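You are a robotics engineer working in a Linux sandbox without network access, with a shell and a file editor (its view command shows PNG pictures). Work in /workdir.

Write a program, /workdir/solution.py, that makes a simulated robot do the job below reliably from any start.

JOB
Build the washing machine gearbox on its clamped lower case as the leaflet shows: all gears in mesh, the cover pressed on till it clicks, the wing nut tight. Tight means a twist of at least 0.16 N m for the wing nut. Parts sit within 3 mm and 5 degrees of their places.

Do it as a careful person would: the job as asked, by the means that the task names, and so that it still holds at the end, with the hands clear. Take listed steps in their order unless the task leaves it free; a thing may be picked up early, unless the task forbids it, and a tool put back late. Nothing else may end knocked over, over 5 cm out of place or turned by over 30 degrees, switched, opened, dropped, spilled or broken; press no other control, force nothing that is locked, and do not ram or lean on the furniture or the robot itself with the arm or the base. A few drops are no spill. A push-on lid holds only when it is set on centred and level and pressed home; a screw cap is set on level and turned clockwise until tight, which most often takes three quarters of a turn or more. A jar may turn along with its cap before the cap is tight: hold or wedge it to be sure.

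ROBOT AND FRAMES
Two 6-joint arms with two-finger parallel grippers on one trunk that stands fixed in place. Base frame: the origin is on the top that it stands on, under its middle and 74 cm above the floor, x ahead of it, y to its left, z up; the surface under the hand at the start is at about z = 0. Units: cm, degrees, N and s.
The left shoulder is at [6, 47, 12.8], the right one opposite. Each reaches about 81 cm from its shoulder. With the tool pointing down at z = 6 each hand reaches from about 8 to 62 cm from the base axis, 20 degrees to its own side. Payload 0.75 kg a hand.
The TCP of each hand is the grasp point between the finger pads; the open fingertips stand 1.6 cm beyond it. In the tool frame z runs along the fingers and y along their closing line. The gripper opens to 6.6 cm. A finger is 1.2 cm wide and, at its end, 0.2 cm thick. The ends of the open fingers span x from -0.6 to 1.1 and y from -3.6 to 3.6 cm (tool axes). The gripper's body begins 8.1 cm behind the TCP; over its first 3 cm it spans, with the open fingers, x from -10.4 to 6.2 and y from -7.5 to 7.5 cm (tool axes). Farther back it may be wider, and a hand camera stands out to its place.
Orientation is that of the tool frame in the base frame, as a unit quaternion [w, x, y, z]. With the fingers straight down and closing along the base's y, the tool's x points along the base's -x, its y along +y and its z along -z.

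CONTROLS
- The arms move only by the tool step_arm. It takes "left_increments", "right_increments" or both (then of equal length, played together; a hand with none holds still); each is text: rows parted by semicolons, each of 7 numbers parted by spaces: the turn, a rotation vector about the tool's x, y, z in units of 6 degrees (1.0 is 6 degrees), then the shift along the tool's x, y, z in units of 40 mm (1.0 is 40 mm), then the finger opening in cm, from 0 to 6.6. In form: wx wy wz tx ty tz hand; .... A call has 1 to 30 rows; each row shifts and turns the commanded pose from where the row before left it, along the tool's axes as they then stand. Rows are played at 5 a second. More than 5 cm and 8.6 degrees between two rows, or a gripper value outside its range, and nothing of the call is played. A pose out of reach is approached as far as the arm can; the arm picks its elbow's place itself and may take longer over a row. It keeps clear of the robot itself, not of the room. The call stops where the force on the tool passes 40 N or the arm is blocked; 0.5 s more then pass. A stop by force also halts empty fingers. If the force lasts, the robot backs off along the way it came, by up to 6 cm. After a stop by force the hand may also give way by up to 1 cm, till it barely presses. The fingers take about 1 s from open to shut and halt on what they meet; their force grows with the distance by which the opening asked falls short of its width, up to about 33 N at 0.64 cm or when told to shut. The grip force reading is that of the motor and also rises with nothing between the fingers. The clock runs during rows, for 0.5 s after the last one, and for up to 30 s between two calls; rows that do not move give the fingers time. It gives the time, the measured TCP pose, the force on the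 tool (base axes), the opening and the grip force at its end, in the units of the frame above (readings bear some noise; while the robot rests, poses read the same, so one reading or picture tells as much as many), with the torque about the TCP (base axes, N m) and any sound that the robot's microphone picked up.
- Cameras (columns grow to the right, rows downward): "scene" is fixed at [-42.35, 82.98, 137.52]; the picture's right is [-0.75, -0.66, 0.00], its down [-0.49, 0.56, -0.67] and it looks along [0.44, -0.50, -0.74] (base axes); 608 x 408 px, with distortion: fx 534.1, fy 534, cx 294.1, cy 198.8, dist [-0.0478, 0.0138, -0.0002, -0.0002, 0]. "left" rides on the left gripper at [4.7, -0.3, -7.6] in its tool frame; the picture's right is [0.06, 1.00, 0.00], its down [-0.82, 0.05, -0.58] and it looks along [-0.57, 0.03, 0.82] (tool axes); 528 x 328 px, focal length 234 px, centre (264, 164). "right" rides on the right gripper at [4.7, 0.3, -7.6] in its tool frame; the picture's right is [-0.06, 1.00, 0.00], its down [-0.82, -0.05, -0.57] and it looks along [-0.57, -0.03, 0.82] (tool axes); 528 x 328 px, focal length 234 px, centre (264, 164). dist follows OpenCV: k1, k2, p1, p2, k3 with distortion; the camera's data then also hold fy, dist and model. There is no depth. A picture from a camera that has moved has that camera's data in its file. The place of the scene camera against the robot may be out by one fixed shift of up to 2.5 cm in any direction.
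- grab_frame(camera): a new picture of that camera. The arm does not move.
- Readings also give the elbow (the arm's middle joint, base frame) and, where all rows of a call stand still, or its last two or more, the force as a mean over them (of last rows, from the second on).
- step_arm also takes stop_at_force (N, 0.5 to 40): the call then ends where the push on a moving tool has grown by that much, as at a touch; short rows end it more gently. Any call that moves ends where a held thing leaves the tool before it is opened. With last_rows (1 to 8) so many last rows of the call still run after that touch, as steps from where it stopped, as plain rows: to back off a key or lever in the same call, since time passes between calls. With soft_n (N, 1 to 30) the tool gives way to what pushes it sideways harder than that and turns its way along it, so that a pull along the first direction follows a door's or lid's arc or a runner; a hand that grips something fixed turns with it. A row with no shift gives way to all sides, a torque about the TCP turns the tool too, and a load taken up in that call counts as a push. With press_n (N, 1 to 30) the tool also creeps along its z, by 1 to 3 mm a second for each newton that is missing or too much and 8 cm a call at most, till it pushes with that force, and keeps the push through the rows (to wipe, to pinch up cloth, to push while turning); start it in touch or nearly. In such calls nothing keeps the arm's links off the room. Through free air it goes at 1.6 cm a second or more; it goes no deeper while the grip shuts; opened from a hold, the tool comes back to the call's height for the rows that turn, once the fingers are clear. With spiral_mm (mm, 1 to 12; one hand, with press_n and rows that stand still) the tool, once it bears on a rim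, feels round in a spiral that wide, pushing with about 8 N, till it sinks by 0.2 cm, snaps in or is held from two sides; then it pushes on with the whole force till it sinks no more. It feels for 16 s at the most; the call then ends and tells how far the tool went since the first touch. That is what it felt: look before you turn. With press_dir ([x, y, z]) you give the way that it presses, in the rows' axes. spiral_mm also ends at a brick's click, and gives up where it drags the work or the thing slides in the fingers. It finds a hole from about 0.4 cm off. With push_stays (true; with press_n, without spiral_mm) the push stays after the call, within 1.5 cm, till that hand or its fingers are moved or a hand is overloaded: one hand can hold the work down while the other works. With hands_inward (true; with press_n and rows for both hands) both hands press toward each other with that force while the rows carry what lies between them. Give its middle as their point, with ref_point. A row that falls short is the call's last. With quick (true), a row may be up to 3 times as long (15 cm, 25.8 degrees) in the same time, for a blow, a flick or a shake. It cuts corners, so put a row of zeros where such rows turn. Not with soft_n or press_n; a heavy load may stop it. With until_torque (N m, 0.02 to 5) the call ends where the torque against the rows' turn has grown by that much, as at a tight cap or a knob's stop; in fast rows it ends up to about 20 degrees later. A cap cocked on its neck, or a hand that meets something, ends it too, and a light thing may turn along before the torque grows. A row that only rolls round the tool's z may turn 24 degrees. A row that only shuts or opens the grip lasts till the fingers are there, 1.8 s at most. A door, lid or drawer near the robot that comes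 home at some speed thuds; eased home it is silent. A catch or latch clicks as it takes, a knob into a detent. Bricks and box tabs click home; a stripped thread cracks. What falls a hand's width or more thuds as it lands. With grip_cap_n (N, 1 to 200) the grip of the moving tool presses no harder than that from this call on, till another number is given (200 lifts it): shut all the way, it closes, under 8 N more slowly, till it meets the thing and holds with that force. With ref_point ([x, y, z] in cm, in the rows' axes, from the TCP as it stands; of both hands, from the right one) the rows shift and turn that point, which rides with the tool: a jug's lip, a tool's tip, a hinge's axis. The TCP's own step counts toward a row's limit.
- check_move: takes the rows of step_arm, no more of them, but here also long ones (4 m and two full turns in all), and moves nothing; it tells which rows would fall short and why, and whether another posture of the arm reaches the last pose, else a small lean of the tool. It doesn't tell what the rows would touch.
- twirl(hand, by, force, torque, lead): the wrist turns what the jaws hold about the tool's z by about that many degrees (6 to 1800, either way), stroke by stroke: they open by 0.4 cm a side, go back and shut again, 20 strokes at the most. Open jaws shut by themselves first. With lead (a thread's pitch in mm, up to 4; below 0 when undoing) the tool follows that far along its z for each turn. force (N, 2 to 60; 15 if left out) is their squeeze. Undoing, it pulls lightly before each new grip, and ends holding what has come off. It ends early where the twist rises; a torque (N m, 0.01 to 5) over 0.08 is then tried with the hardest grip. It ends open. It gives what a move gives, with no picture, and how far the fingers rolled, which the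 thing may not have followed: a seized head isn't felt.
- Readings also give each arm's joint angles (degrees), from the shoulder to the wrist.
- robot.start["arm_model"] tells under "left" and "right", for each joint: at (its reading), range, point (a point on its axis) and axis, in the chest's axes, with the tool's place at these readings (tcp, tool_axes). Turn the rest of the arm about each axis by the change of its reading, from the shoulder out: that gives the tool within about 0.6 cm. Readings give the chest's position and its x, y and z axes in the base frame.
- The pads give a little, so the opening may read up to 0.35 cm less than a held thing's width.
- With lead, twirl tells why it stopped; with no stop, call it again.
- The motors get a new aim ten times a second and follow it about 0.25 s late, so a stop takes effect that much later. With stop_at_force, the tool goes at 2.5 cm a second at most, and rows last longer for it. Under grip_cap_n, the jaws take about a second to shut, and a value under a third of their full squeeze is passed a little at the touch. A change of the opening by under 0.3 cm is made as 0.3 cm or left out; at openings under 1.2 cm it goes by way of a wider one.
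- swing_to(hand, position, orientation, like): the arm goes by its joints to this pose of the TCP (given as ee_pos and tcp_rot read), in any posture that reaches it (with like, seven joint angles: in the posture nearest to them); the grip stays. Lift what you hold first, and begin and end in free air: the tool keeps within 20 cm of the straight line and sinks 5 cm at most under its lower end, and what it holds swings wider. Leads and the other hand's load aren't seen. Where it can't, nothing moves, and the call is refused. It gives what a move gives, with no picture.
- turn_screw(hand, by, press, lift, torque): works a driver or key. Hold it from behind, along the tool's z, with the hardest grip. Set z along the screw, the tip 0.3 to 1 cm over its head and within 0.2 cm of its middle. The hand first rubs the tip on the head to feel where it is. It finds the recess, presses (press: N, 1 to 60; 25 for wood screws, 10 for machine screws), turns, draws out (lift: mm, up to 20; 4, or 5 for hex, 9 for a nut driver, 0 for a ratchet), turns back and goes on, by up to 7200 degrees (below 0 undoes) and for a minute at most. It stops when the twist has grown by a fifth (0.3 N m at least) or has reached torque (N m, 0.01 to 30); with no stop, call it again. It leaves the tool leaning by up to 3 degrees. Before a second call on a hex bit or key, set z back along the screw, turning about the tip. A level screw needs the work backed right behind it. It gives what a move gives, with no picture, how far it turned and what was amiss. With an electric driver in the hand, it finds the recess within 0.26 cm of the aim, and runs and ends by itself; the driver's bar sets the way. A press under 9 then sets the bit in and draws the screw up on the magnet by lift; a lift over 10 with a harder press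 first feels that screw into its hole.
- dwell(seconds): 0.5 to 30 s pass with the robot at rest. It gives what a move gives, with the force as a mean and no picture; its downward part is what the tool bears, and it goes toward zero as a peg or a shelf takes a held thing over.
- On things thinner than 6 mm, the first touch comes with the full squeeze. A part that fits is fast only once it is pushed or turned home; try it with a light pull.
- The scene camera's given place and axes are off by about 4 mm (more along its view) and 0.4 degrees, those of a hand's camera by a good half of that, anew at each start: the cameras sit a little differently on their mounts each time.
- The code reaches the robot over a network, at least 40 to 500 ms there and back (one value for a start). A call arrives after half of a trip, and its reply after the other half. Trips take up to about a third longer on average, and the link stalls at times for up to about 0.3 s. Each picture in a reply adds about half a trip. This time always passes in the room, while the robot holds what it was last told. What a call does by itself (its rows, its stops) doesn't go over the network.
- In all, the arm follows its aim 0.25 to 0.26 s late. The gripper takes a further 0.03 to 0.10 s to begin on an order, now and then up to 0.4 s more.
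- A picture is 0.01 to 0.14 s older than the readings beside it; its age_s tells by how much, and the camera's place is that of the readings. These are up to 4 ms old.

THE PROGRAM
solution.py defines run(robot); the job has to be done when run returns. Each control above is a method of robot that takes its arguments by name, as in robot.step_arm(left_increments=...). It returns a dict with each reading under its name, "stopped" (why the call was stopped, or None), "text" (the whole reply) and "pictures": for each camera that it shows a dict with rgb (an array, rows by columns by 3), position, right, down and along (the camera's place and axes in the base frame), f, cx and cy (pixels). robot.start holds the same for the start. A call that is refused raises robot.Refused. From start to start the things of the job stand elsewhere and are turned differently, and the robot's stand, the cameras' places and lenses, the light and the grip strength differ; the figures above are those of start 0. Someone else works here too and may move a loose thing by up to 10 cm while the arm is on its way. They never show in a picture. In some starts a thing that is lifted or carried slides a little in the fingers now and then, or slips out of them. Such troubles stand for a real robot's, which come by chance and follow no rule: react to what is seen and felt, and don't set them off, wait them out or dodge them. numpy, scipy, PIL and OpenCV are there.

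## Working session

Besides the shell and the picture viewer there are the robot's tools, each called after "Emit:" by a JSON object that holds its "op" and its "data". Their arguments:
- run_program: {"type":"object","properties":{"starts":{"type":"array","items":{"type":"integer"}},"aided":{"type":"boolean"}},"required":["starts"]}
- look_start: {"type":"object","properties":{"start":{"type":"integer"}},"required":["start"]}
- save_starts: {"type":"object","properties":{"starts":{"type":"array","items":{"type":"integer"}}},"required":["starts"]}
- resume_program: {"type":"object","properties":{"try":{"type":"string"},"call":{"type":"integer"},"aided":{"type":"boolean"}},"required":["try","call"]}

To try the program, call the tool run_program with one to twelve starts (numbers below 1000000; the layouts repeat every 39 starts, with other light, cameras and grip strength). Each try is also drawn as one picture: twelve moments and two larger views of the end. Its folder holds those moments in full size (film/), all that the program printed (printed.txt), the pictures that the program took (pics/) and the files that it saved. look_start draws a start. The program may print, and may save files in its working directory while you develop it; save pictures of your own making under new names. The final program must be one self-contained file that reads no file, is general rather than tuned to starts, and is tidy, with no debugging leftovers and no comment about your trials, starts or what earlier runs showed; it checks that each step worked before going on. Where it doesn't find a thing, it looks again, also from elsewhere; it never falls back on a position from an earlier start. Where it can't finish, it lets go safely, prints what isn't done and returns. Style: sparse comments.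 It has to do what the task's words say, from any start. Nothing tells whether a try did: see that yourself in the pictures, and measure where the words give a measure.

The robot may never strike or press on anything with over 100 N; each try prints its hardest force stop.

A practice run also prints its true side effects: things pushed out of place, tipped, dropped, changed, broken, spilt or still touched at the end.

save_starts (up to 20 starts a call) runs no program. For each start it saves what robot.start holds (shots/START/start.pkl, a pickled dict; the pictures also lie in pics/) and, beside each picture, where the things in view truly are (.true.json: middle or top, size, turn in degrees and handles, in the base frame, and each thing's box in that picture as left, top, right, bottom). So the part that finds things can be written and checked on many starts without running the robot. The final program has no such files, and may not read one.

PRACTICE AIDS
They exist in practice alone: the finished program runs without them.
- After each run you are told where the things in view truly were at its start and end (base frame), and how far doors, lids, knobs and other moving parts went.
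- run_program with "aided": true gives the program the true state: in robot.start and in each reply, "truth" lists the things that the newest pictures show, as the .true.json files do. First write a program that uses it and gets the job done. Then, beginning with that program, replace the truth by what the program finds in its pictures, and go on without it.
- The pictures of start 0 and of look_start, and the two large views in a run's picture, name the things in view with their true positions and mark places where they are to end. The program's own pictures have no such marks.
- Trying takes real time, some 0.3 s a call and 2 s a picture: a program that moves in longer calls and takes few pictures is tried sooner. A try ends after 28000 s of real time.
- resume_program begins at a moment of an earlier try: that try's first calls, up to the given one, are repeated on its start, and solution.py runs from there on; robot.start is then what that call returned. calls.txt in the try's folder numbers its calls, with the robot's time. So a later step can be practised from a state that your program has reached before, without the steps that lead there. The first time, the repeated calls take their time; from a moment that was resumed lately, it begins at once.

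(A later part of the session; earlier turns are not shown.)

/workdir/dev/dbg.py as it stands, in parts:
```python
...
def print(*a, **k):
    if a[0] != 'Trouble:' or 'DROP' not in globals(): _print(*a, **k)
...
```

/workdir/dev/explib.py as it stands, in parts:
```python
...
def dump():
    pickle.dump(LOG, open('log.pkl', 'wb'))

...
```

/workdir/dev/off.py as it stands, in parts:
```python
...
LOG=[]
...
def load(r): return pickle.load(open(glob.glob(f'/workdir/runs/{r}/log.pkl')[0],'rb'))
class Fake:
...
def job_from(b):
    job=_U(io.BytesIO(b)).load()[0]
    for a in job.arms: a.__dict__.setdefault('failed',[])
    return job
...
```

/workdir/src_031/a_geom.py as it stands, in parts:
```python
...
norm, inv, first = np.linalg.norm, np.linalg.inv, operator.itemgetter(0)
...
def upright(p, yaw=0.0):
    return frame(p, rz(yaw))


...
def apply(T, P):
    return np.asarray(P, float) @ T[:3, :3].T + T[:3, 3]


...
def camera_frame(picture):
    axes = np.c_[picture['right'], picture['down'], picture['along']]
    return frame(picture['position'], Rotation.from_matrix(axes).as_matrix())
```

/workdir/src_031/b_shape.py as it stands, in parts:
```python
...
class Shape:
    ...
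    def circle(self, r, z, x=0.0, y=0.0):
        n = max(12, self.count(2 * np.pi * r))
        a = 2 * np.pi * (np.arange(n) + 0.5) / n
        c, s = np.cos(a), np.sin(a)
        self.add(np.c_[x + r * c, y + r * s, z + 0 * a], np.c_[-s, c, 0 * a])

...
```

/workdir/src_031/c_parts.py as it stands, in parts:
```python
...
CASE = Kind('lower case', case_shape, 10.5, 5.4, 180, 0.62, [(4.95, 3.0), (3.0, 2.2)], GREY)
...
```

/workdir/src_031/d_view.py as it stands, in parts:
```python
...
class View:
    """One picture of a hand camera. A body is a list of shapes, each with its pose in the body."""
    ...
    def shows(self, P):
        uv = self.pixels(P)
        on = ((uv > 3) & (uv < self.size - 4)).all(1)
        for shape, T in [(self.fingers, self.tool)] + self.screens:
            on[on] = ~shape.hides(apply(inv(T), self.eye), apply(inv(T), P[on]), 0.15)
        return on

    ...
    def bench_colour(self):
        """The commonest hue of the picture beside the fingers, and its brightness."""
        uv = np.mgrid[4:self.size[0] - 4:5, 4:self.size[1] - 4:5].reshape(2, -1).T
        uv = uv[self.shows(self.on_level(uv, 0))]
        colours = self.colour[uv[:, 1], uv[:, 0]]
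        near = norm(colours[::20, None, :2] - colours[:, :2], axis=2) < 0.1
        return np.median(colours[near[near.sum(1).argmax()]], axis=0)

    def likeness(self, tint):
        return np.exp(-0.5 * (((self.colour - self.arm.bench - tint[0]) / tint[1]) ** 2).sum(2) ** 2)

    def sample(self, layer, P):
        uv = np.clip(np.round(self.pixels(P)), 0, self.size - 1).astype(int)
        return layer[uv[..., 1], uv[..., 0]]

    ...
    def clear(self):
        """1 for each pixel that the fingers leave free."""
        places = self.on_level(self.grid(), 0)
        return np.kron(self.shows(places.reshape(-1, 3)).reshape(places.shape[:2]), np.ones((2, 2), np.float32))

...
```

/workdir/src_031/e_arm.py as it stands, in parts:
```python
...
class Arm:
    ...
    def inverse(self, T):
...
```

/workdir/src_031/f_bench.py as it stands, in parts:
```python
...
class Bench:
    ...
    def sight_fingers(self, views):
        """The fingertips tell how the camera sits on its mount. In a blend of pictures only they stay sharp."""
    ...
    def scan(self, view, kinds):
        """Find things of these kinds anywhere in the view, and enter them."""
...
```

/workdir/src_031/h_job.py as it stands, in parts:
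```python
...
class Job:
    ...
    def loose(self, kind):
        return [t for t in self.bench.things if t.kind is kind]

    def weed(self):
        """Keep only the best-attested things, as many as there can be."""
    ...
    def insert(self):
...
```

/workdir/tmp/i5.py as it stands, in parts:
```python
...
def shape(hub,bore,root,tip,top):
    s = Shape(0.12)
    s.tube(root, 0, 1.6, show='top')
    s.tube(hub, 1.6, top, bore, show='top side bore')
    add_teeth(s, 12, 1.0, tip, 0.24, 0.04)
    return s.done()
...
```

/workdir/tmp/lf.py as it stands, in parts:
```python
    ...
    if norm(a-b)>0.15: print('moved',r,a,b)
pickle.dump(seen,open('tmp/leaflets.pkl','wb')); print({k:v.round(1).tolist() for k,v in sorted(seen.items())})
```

```bash
cd /workdir; nproc; cat > dev/surveys.py <<'E'
"""Replay the surveys of recorded runs; cache pictures, arm errors and the case."""
import sys,json,os; sys.path.insert(0,'/workdir/dev')
os.environ['OMP_NUM_THREADS']=os.environ['OPENBLAS_NUM_THREADS']='1'
from off import *
L0=load('027_start26')
def pictures(d,n):
    for f in sorted(glob.glob(d+'/pics/*_%s.png'%n))[1:5]:
        p=json.load(open(f[:-4]+'.json')); p['rgb']=cv2.imread(f)[...,::-1]; yield p
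def views_of(d,arm):
    out=[]
    for p in pictures(d,arm.name):
        arm.width=6.6; arm.q=arm.inverse(camera_frame(p)@inv(arm.nominal_mount)); out.append(View(p,arm))
    arm.bench=out[0].bench_colour()
    return out
def cached(pat='*'):
    for f in sorted(glob.glob('/workdir/tmp/surv/%s.pkl'%pat)):
        d,errors,case=pickle.load(open(f,'rb'))
        job=Job(Fake(L0))
        for a,e in zip(job.arms,errors): a.error=e
        yield d,job,sum((views_of(d,a) for a in job.arms),[]),case
if __name__=='__main__':
    os.makedirs('/workdir/tmp/surv',exist_ok=True)
    for d in sum((sorted(glob.glob('/workdir/runs/%s*'%r)) for r in sys.argv[1:]),[]):
        f='/workdir/tmp/surv/%s.pkl'%d.split('/')[-1]
        if os.path.exists(f) or not os.path.isdir(d): continue
        job=Job(Fake(L0))
        cks=sorted(glob.glob(d+'/ck_*.pkl'),key=lambda f:int(f.split('_')[-1][:-4]))
        if cks:
            j=job_from(open(cks[0],'rb').read()); out=(d,[a.error for a in j.arms],j.case.pose)
        else:
            for arm in job.arms:
                vs=views_of(d,arm); job.bench.sight_fingers(vs)
                for v in vs: job.scan(v)
            job.weed(); out=(d,[a.error for a in job.arms],job.loose(CASE)[0].pose); LOG.clear()
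        pickle.dump(out,open(f,'wb')); print('done',d,flush=True)
E
(timeout 1500 python3 dev/surveys.py 017 022 028 031_start37 031 > tmp/surv1.log 2>&1 &) ; (timeout 1500 python3 dev/surveys.py 026 020 > tmp/surv2.log 2>&1 &) ; sleep 60; ls tmp/surv; ls runs/031_start37 runs/031_start37/pics | head -40
```

```text
2
017_start0.pkl
017_start1.pkl
017_start10.pkl
017_start11.pkl
017_start12.pkl
017_start13.pkl
017_start14.pkl
017_start15.pkl
017_start2.pkl
017_start4.pkl
017_start6.pkl
017_start9.pkl
022_start40.pkl
022_start41.pkl
022_start48.pkl
022_start49.pkl
022_start51.pkl
022_start52.pkl
022_start53.pkl
022_start54.pkl
022_start82.pkl
022_start84.pkl
022_start86.pkl
022_start89.pkl
026_start20.pkl
028_start104.pkl
028_start14.pkl
028_start22.pkl
028_start26.pkl
028_start59.pkl
028_start60.pkl
028_start61.pkl
028_start63.pkl
028_start65.pkl
028_start66.pkl
028_start68.pkl
028_start70.pkl
031_start37.pkl
runs/031_start37:
calls.txt
film
film.png
pics
printed.txt
solution.py

runs/031_start37/pics:
000_left.json
000_left.png
000_right.json
000_right.png
000_scene.json
000_scene.png
006_right.json
006_right.png
009_right.json
009_right.png
011_right.json
011_right.png
014_right.json
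014_right.png
018_left.json
018_left.png
021_left.json
021_left.png
023_left.json
023_left.png
026_left.json
026_left.png
032_right.json
032_right.png
036_right.json
036_right.png
039_right.json
039_right.png
043_right.json
043_right.png
046_right.json
```

```bash
cd /workdir; cat > tmp/m.py <<'E'
import cv2,glob,numpy as np,sys
d=sys.argv[1]
ims=[[cv2.imread(f)[::-1,::-1] for f in sorted(glob.glob(d+'/pics/*_%s.png'%n))[1:5]] for n in ('right','left')]
im=np.vstack([np.hstack(r) for r in ims]); im=cv2.resize(im,None,fx=.75,fy=.75,interpolation=cv2.INTER_AREA)
sc=cv2.imread(d+'/pics/000_scene.png'); st=[cv2.imread(d+'/pics/000_%s.png'%n)[::-1,::-1] for n in ('right','left')]
row=np.zeros((408,im.shape[1],3),np.uint8); row[:,:608]=sc
s=cv2.resize(np.hstack(st),None,fx=.9,fy=.9); row[:s.shape[0],610:610+s.shape[1]]=s
cv2.imwrite('/workdir/tmp/a.png',np.vstack([im,row]))
E
python3 tmp/m.py runs/031_start37
```

```text
(no output)
```

View /workdir/tmp/a.png

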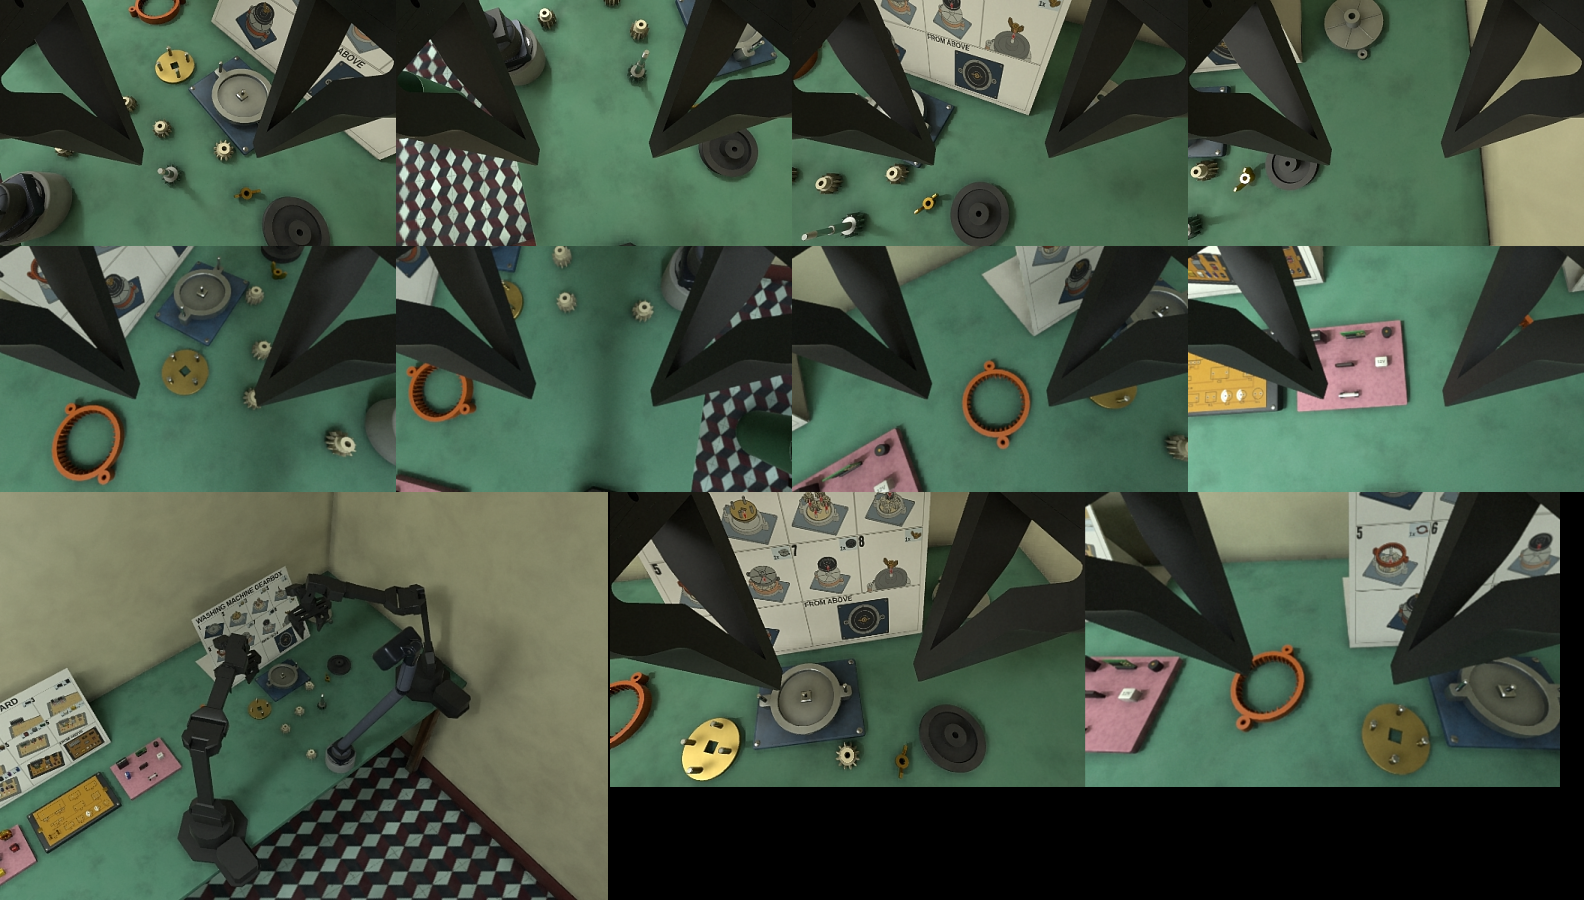

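```bash
cd /workdir; cat > tmp/lf2.py <<'E'
import sys; sys.path.insert(0,'/workdir/dev')
from surveys import *
LF=pickle.load(open('tmp/leaflets.pkl','rb')); LF[37]=np.array([57.8,-6.6,-88])
print(sorted(LF))
def bare_map(views):
    cells=np.mgrid[30:85:0.5,-55:45:0.5,0:1].transpose(1,2,3,0)[:,:,0]
    P=cells.reshape(-1,3)
    seen=np.array([v.shows(P)&(norm(P-v.eye,axis=1)<2.2*v.eye[2]) for v in views])
    bare=np.array([v.sample(v.likeness([[0,0,-0.2],[0.25,0.25,1.2]]),P) for v in views])
    return (seen.any(0)*(2*(seen*bare).max(0)-1)).reshape(cells.shape[:2]).astype(np.float32)
ims=[];out=[]
for d,job,views,case in cached():
    m=bare_map(views); s=int(d.split('start')[-1]); out.append((s,m,case))
    im=cv2.cvtColor(np.uint8(127+127*m),cv2.COLOR_GRAY2BGR)
    if s%39 in LF:
        x,y,a=LF[s%39][:3]; T=upright([x,y,0],a+90)
        c=apply(T,[[-9.65,-21,0],[-9.65,21,0],[9.65,21,0],[9.65,-21,0]])
        for p in c: cv2.circle(im,(int((p[1]+55)*2),int((p[0]-30)*2)),1,(0,0,255),-1)
    im=im[::-1,::-1].copy(); cv2.putText(im,str(s),(2,12),0,.4,(255,0,0),1); ims.append(im)
pickle.dump(out,open('tmp/bare.pkl','wb'))
while len(ims)%7: ims.append(0*ims[0])
cv2.imwrite('tmp/a.png',np.vstack([np.hstack(ims[i:i+7]) for i in range(0,len(ims),7)]))
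E
time timeout 500 python3 tmp/lf2.py
```

```text
[0, 1, 2, 3, 4, 5, 6, 7, 8, 9, 10, 11, 12, 13, 14, 15, 16, 17, 18, 20, 21, 22, 24, 26, 27, 29, 31, 37]
real	0m59.728s
user	0m32.769s
sys	0m5.043s
```

View /workdir/tmp/a.png

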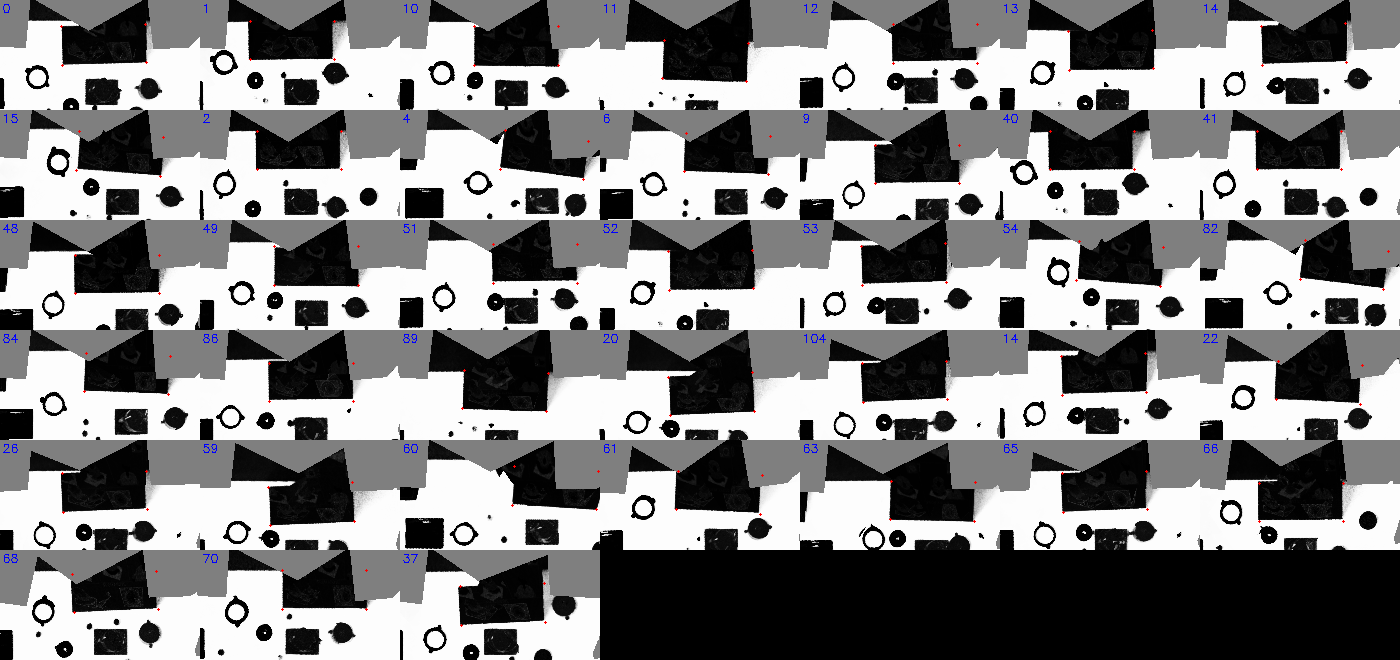

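```bash
cd /workdir; cat src/b_shape.py; grep -n "def finger_shape" -A22 src/*.py; cat src/f_bench.py; cat dev/dbg.py
```

```text
# ---------------------------------------------------------------- shapes

class Shape:
    """A rigid part made of upright tubes and convex blocks, with points along its edges."""

    def __init__(self, step=0.25):
        self.step = step
        self.rows, self.tubes, self.blocks, self.sides = [], [], [], []

    def add(self, P, T, n1=0.0, n2=0.0):
        self.rows.append(np.hstack([np.broadcast_to(v, P.shape) for v in (P, T, n1, n2)]))

    def count(self, length):
        return max(1, int(round(length / self.step)))

    def circle(self, r, z, x=0.0, y=0.0):
        n = max(12, self.count(2 * np.pi * r))
        a = 2 * np.pi * (np.arange(n) + 0.5) / n
        c, s = np.cos(a), np.sin(a)
        self.add(np.c_[x + r * c, y + r * s, z + 0 * a], np.c_[-s, c, 0 * a])

    def line(self, a, b, n1=0.0, n2=0.0):
        """With two face normals, the line counts only where it is an outline."""
        a, b = np.array(a, float), np.array(b, float)
        n = self.count(norm(b - a))
        self.add(a + np.outer((np.arange(n) + 0.5) / n, b - a), unit(b - a), n1, n2)

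    def square(self, half, z):
        for k in range(4):
            self.line(rz(90 * k) @ [half, -half, z], rz(90 * k) @ [half, half, z])

    def tube(self, r, z0, z1, bore=0.0, x=0.0, y=0.0, show='top foot side bore'):
        self.tubes.append([x, y, r, bore, z0, z1])
        if 'top' in show:
            self.circle(r, z1, x, y)
        if 'foot' in show:
            self.circle(r, z0, x, y)
        if 'bore' in show and bore:
            self.circle(bore, z1, x, y)
        if 'side' in show:
            n = self.count(z1 - z0)
            self.sides += [[x, y, z0 + (z1 - z0) * (k + 0.5) / n, r] for k in range(n)]

    def block(self, corners, crease=None):
        """crease: least angle between two faces for their edge to show; None for no edges."""
        V = np.array(corners, float)
        hull = ConvexHull(V)
        E = hull.equations
        self.blocks.append(np.unique(E.round(5), axis=0))
        if crease is None:
            return
        for i, others in enumerate(hull.neighbors):
            for j in others[others > i]:
                cos = E[i, :3] @ E[j, :3]
                a, b = V[np.intersect1d(hull.simplices[i], hull.simplices[j])]
                if cos > 0.9995 or norm(a - b) < 0.5 * self.step:
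                    continue
                self.line(a, b, *(() if cos < np.cos(np.radians(crease)) else (E[i, :3], E[j, :3])))

    def done(self):
        self.rows = np.vstack(self.rows + [np.zeros((0, 12))])
        self.tubes = np.array(self.tubes).reshape(-1, 6)
        self.sides = np.array(self.sides).reshape(-1, 4)
        self.starts = np.cumsum([0] + [len(b) for b in self.blocks[:-1]])
        self.planes = np.vstack(self.blocks) if self.blocks else None
        return self

    def hides(self, eye, P, margin=-0.02):
        """Which of the points P lie behind this shape, grown by margin, as seen from eye."""
        D = P - eye
        hidden = np.zeros(len(P), bool)
        if len(self.tubes):
            x, y, r, bore, z0, z1 = self.tubes.T[:, :, None]
            dz = np.where(abs(D[:, 2]) < 1e-9, 1e-9, D[:, 2])
            ta, tb = (z0 - margin - eye[2]) / dz, (z1 + margin - eye[2]) / dz
            a = D[:, 0] ** 2 + D[:, 1] ** 2 + 1e-12
            mid = ((x - eye[0]) * D[:, 0] + (y - eye[1]) * D[:, 1]) / a
            miss = (x - eye[0]) ** 2 + (y - eye[1]) ** 2 - a * mid ** 2
            outer = np.sqrt(np.maximum((r + margin) ** 2 - miss, 0) / a)
            inner = np.sqrt(np.maximum((bore - margin) ** 2 * (bore > 0) - miss, 0) / a)
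            lo = np.maximum(np.maximum(np.minimum(ta, tb), mid - outer), 0)
            hi = np.minimum(np.minimum(np.maximum(ta, tb), mid + outer), 1)
            hidden |= ((lo < hi) & ((lo < mid - inner) | (hi > mid + inner))).any(0)
        if self.planes is not None:
            slope = self.planes[:, :3] @ D.T
            slope[abs(slope) < 1e-9] = 1e-9
            t = (margin - self.planes[:, :3] @ eye - self.planes[:, 3])[:, None] / slope
            lo = np.maximum.reduceat(np.where(slope < 0, t, 0), self.starts)
            hi = np.minimum.reduceat(np.where(slope > 0, t, 1), self.starts)
            hidden |= (np.maximum(lo, 0) < np.minimum(hi, 1)).any(0)
        return hidden

    def edges(self, eye):
        """All edge points with their directions, and which of them show from eye."""
        P, T, n1, n2 = np.hsplit(self.rows, 4)
        on = (n1 * (eye - P)).sum(1) * (n2 * (eye - P)).sum(1) <= 0
        if len(self.sides):
            C, r = self.sides[:, :3], self.sides[:, 3:]
            v = (eye - C) * [1, 1, 0]
            cos = np.minimum(r / (norm(v, axis=1, keepdims=True) + 1e-9), 1)
            out, across = r * cos * unit(v), r * np.sqrt(1 - cos ** 2) * np.cross(UP, unit(v))
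            P = np.vstack([P, C + out + across, C + out - across])
            T = np.vstack([T, np.tile(UP, (2 * len(C), 1))])
            on = np.r_[on, cos[:, 0] < 0.6, cos[:, 0] < 0.6]
        on[on] = ~self.hides(eye, P[on])
        return P, T, on
src/c_parts.py:130:def finger_shape(width):
src/c_parts.py-131-    """Both fingers in the tool frame; their outlines near the tips are the only edges."""
src/c_parts.py-132-    s = Shape(0.1)
src/c_parts.py-133-    blade = [[0.82, 0.04, 1.56], [-0.1, 0.04, 1.56], [0.82, 0.2, 1.56], [-0.1, 0.2, 1.56],
src/c_parts.py-134-             [2.03, 0.56, -4.05], [1.97, 2.6, -4.05], [-2.83, 0.72, -7.15], [-2.83, 2.8, -7.15],
src/c_parts.py-135-             [1.57, 0.8, -7.15], [1.57, 2.9, -7.15]]
src/c_parts.py-136-    profile = (2.03, -4.05), (2.62, -4.6), (2.77, -4.95), (2.67, -5.45), (2.32, -5.9), (1.87, -6.05)
src/c_parts.py-137-    knuckle = [[x, y - 0.09 * z, z] for x, z in profile for y in (0.24, 2.03)]
src/c_parts.py-138-    outline = [[-1.15, 0.31, -1.845], [-0.08, 0.04, 1.53], [0.82, 0.065, 1.57],
src/c_parts.py-139-               [0.82, 0.2, 1.57], [1.34, 1.32, -1.0]]
src/c_parts.py-140-    for k in (1, -1):
src/c_parts.py-141-        a, b, c = ((np.array(v) + [0, width / 2, 0.26]) * [1, k, 1] for v in (blade, knuckle, outline))
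src/c_parts.py-142-        s.block(a)
src/c_parts.py-143-        s.block(b)
src/c_parts.py-144-        for i in (0, 1, 3):
src/c_parts.py-145-            s.line(c[i], c[i + 1])
src/c_parts.py-146-    return s.done()
src/c_parts.py-147-
src/c_parts.py-148-
src/c_parts.py-149-class Kind:
src/c_parts.py-150-    """period: its symmetry in degrees. least: the share of its edges that a sighting must show.
src/c_parts.py-151-    faces: circles (radius, height) on its flat tops. tint: their log red/green, blue/green and
src/c_parts.py-152-    brightness against the bench, and the spread of each."""


# ---------------------------------------------------------------- what stands where

class Thing:
    def __init__(self, kind, pose, slots, fallen):
        self.kind, self.pose, self.slots, self.fallen = kind, pose, slots, fallen
        self.evidence = 0.0

    def distance(self, p):
        return norm(self.pose[:2, 3] - p[:2])


class Bench:
    """A Kalman filter over the arms' errors and the places of the things on the bench."""

    UNMODELLED = np.diag([0.25, 0.25, 0.12, 0.035, 0.035, 0.06]) ** 2

    def __init__(self, arms):
        n = len(Arm.SPREAD)
        self.slots = {arm: n * k + np.arange(n) for k, arm in enumerate(arms)}
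        self.covariance = np.diag(np.tile(Arm.SPREAD, len(arms)) ** 2)
        self.things = []

    def add(self, kind, T, spread=3.0, fallen=False):
        """A thing stands upright on the bench unless it has fallen."""
        pose = T if fallen else upright([*T[:2, 3], 0], yaw_of(T))
        thing = Thing(kind, pose, len(self.covariance) + np.arange(6), fallen)
        self.covariance = np.pad(self.covariance, (0, 6))
        self.loosen(thing, spread, 10)
        self.things.append(thing)
        return thing

    def loosen(self, thing, shift, turn):
        free = np.array([thing.fallen, thing.fallen, 1, 1, 1, thing.fallen])
        self.covariance[thing.slots, thing.slots] += free * np.repeat([turn, shift], 3) ** 2

    def jacobian(self, view, T, thing=None):
        """How a thing at T would seem displaced in this view, for each entry of the state."""
        arm, J = view.arm, np.zeros((6, len(self.covariance)))
        for slot, e in zip(self.slots[arm], arm.error + 1e-3 * np.eye(len(arm.error))):
            J[:, slot] = gap(T, view.camera @ inv(arm.tool(view.q, e) @ arm.mount(e)) @ T) / 1e-3
        if thing:
            J[:, thing.slots] = np.kron(np.eye(2), T[:3, :3].T)
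        return J

    def doubt(self, view, T, thing=None):
        J = self.jacobian(view, T, thing)
        return 2 * J @ self.covariance @ J.T + 4 * self.UNMODELLED

    def correct(self, view, J, surprise, noise):
        gain = self.covariance @ J.T @ inv(J @ self.covariance @ J.T + noise)
        change = gain @ surprise
        self.covariance = self.covariance - gain @ J @ self.covariance
        self.covariance = (self.covariance + self.covariance.T) / 2
        slots = self.slots[view.arm]
        self.covariance[slots[:6], slots[:6]] += 0.015 ** 2
        for arm, slots in self.slots.items():
            arm.error = arm.error + change[slots]
        for thing in self.things:
            turn, shift = change[thing.slots].reshape(2, 3)
            thing.pose = frame(thing.pose[:3, 3] + shift, rot(turn) @ thing.pose[:3, :3])
        view.place()

    def update(self, view, thing, fit):
        """Take in a sighting. The fit's pose is brought in line with the corrected camera."""
        seen = inv(view.camera) @ fit.pose
        period = thing.kind.period
        thing.pose = thing.pose @ turned(period * np.round(yaw_of(inv(thing.pose) @ fit.pose) / period))
        J, surprise = self.jacobian(view, thing.pose, thing), gap(thing.pose, fit.pose)
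        sight = inv(fit.pose) @ np.r_[view.eye, 1]
        blur = np.r_[0, 0, 0, sight[:3]] * 0.25 * norm(sight[:3]) / (view.f * min(thing.kind.radius, 5))
        noise = inv(fit.information / 2 + 1e-3 * np.eye(6)) + self.UNMODELLED + np.outer(blur, blur)

        def misfit():
            return surprise @ np.linalg.solve(J @ self.covariance @ J.T + noise, surprise)

        note('update', kind=thing.kind.name, surprise=surprise, misfit=misfit()) #dbg
        if misfit() > 25 and thing.kind is not CASE:
            self.loosen(thing, 3, 30)
        self.correct(view, J, surprise, noise * max(1, misfit() / 12))
        thing.evidence += fit.score ** 2
        fit.pose = view.camera @ seen

    def sight_fingers(self, views):
        """The fingertips tell how the camera sits on its mount. In a blend of pictures only they stay sharp."""
        view = View(dict(views[-1].picture, rgb=np.mean([v.rgb for v in views], axis=0)), views[-1].arm)
        body, loose = [(view.fingers, frame())], np.diag([0.2, 0.2, 0.2, 0.4, 0.4, 0.4]) ** 2
        starts = [view.tool @ frame([-z / 2, 0, z]) for z in np.linspace(-1.5, 1.5, 21)]
        fits = [view.fit(body, S, view.tool, loose, screened=False) for S in view.search(body, starts, 36, False)[:8]]
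        fit = max(fits, key=lambda f: view.contrast(body, f.pose))
        note('fit', kind='fingers', fit=fit.__dict__.copy(), rel=gap(fit.pose, view.tool)) #dbg
        if fit.score > 0.55:
            J = np.eye(len(self.covariance))[self.slots[view.arm][6:12]]
            noise = inv(fit.information + inv(loose)) + np.diag([0.3, 0.3, 0.2, 0.04, 0.03, 0.05]) ** 2
            self.correct(view, J, gap(fit.pose, view.tool), noise / len(views))

    def check(self, view, kind, T, doubt):
        fit = view.match(kind, T, doubt)
        off = gap(T, fit.pose @ turned(-yaw_of(inv(T) @ fit.pose)))
        stands = np.all(abs(off[[0, 1, 5]]) < 3 * np.sqrt(np.diag(doubt))[[0, 1, 5]] + [1, 1, 0.1])
        colour = view.coloured(kind, fit.pose)
        note('fit', kind=kind.name, fit=fit.__dict__.copy(), colour=colour, stands=stands, T=T, doubt=doubt) #dbg
        return fit if stands and fit.score > kind.least and colour > 0.3 else None

    def locate(self, view, thing):
        kind, T = thing.kind, thing.pose
        doubt = self.doubt(view, T, thing) + np.diag([0, 0, 0, 0.3, 0.3, 0.3 * thing.fallen]) ** 2
        if thing.fallen:
            body = [(kind.shape, frame())]
            starts = [T] + view.search(body, [T @ turned(a) for a in (-8, 0, 8)], 24)[:2]
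            fit = max((view.fit(body, S, T, doubt) for S in starts), key=lambda f: f.score)
            note('fit', kind='fallen ' + kind.name, fit=fit.__dict__.copy()) #dbg
            fit = fit if fit.score > 0.8 * kind.least else None
        else:
            fit = self.check(view, kind, T, doubt)
        if fit:
            self.update(view, thing, fit)
        return fit

    def scan(self, view, kinds):
        """Find things of these kinds anywhere in the view, and enter them."""
        found = []
        for kind, place in view.candidates(kinds):
            T = frame(place)
            slack = 0.3 + 0.08 * kind.radius
            fit = self.check(view, kind, T, self.doubt(view, T) + np.diag([0, 0, 90, slack, slack, 0]) ** 2)
            if fit and (not kind.ears or view.eared(kind, fit.pose) > 2):
                found.append((kind, fit, inv(view.camera) @ fit.pose))
        entered = []
        for kind, fit, seen in sorted(found, key=lambda f: -f[1].score - (f[0].radius > 3)):
            fit.pose = view.camera @ seen
            p = fit.pose[:3, 3]
            if any(t.distance(p) < 0.6 * (t.kind.radius + kind.radius) for t in entered):
                continue
            known = [t for t in self.things if t.kind is kind and t not in entered
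                     and t.distance(p) < 1.7 + 2 * np.sqrt(np.diag(self.doubt(view, t.pose, t))[3:5].sum())]
            thing = min(known, key=lambda t: t.distance(p)) if known else self.add(kind, fit.pose)
            self.update(view, thing, fit)
            entered.append(thing)
        return entered


import pickle, traceback, time, base64, zlib, io
LOG = []
np.set_printoptions(precision=2, suppress=True, linewidth=200)
TRUTH = {}
OUT = open('say.txt', 'w')
def note(tag, **k):
    if 'reply' in k: k['reply'] = {a: b for a, b in k['reply'].items() if a not in ('pictures', 'truth')}
    LOG.append(dict(tag=tag, **k))
def say(*a):
    print('[%d %.0fs]' % (SPY.n, SPY.t), *a, file=OUT, flush=True)
def truth_gap(kind, T, case=None):
    """truth less estimate (relative to the case if given): x y z, yaw, true tilt"""
    c = [t for t in TRUTH.get('now') or [] if kind.name in t['name']]
    if not c: return ''
    mid = apply(T, [0, 0, kind.height / 2])
    t = min(c, key=lambda t: norm(mid - t['centre']))
    d, y = t['centre'] - mid, t['yaw'] - yaw_of(T)
    if case is not None and 'case' in TRUTH:
        d[:2] -= np.array(TRUTH['case']['centre'][:2]) - case[:2, 3]; y -= wrap(TRUTH['case']['yaw'] - yaw_of(case), 180)
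    return '{T %s yaw %.0f tilt %s/%.1f foot %s}' % (d, wrap(y, kind.period), t['tilt'], tilt_of(T), t['foot_top_z'][0])
def sample(job, kind, near, views, before):
    def pack(v): return dict(rgb=v.rgb.astype(np.uint8), f=v.f, cx=v.centre[0] + .5, cy=v.centre[1] + .5, arm=v.arm.name, q=v.q, width=v.width, tool=v.tool, camera=v.camera)
    b = io.BytesIO(); _P(b, 2).dump((job, SPY.n, TRUTH))
    pics = [e for e in LOG if e['tag'] == 'pic'][-2:]
    pickle.dump(dict(job=b.getvalue(), kind=kind.name, near=near, views=[pack(v) for v in views], before=before and [pack(v) for v in before], truth=sum((e['truth'] or [] for e in pics), [])), open('sample_%d.pkl' % SPY.n, 'wb'))
def extra_text(r):
    return [l for l in r['text'].split('\n') if not l.startswith(('t:', 'left_', 'right_', 'chest', 'left joints', 'right joints'))]
class Spy:
    def __init__(s, robot): s.robot = robot; s.start = robot.start; s.Refused = robot.Refused; s.n = 0; s.t = 0; s.t0 = time.time()
    def __getattr__(s, name):
        f = getattr(s.robot, name)
        def g(**k):
            if time.time() - s.t0 > 4500: raise SystemExit('wall cap')
            try: r = f(**k)
            except s.Refused as e:
                s.n += 1; say('REFUSED', name, e); raise
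            s.n += 1; s.t = r.get('t', s.t)
            if name == 'grab_frame':
                note('pic', n=s.n, cam=k['camera'], pic=r['pictures'][k['camera']], truth=r.get('truth'))
                TRUTH['now'] = r.get('truth')
                for t in r.get('truth') or []:
                    if 'lower case' in t['name']: TRUTH['case'] = t
            elif extra_text(r) or r['stopped']: say('TEXT', r['stopped'], extra_text(r))
            return r
        return g
class _P(pickle.Pickler):
    def persistent_id(s, o):
        if isinstance(o, Kind): return 'K' + [k for k, v in globals().items() if v is o][0]
        if isinstance(o, Spy): return 'KSPY'
        if isinstance(o, type) and globals().get(o.__name__) is o and o.__module__ == Job.__module__: return 'K' + o.__name__
class _U(pickle.Unpickler):
    def persistent_load(s, k): return globals()[k[1:]]
def checkpoint(job, tag=''):
    b = io.BytesIO(); _P(b, 2).dump((job, SPY.n, TRUTH))
    open('ck_%d.pkl' % SPY.n, 'wb').write(b.getvalue())
    say('==== checkpoint', tag or job.todo[0].name)
def _restore(self, robot):
    job, SPY.n, t = _U(io.BytesIO(zlib.decompress(base64.b64decode(RESUME)))).load(); TRUTH.update(t)
    self.__dict__.update(job.__dict__)
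if 'RESUME' in globals(): Job.__init__ = _restore
_run = run
_print = print
def print(*a, **k):
    if a[0] != 'Trouble:' or 'DROP' not in globals(): _print(*a, **k)
def run(robot):
    global SPY
    SPY = Spy(robot)
    note('start', start={k: v for k, v in robot.start.items()})
    t0 = time.time()
    try: _run(SPY)
    except (Exception, SystemExit) as e: say(traceback.format_exc()); print('EXC', repr(e))
    finally:
        print('wall %.0f cpu %.0f pics %d' % (time.time() - t0, time.process_time(), sum(e['tag'] == 'pic' for e in LOG)))
        pickle.dump(LOG, open('log.pkl', 'wb'))
```

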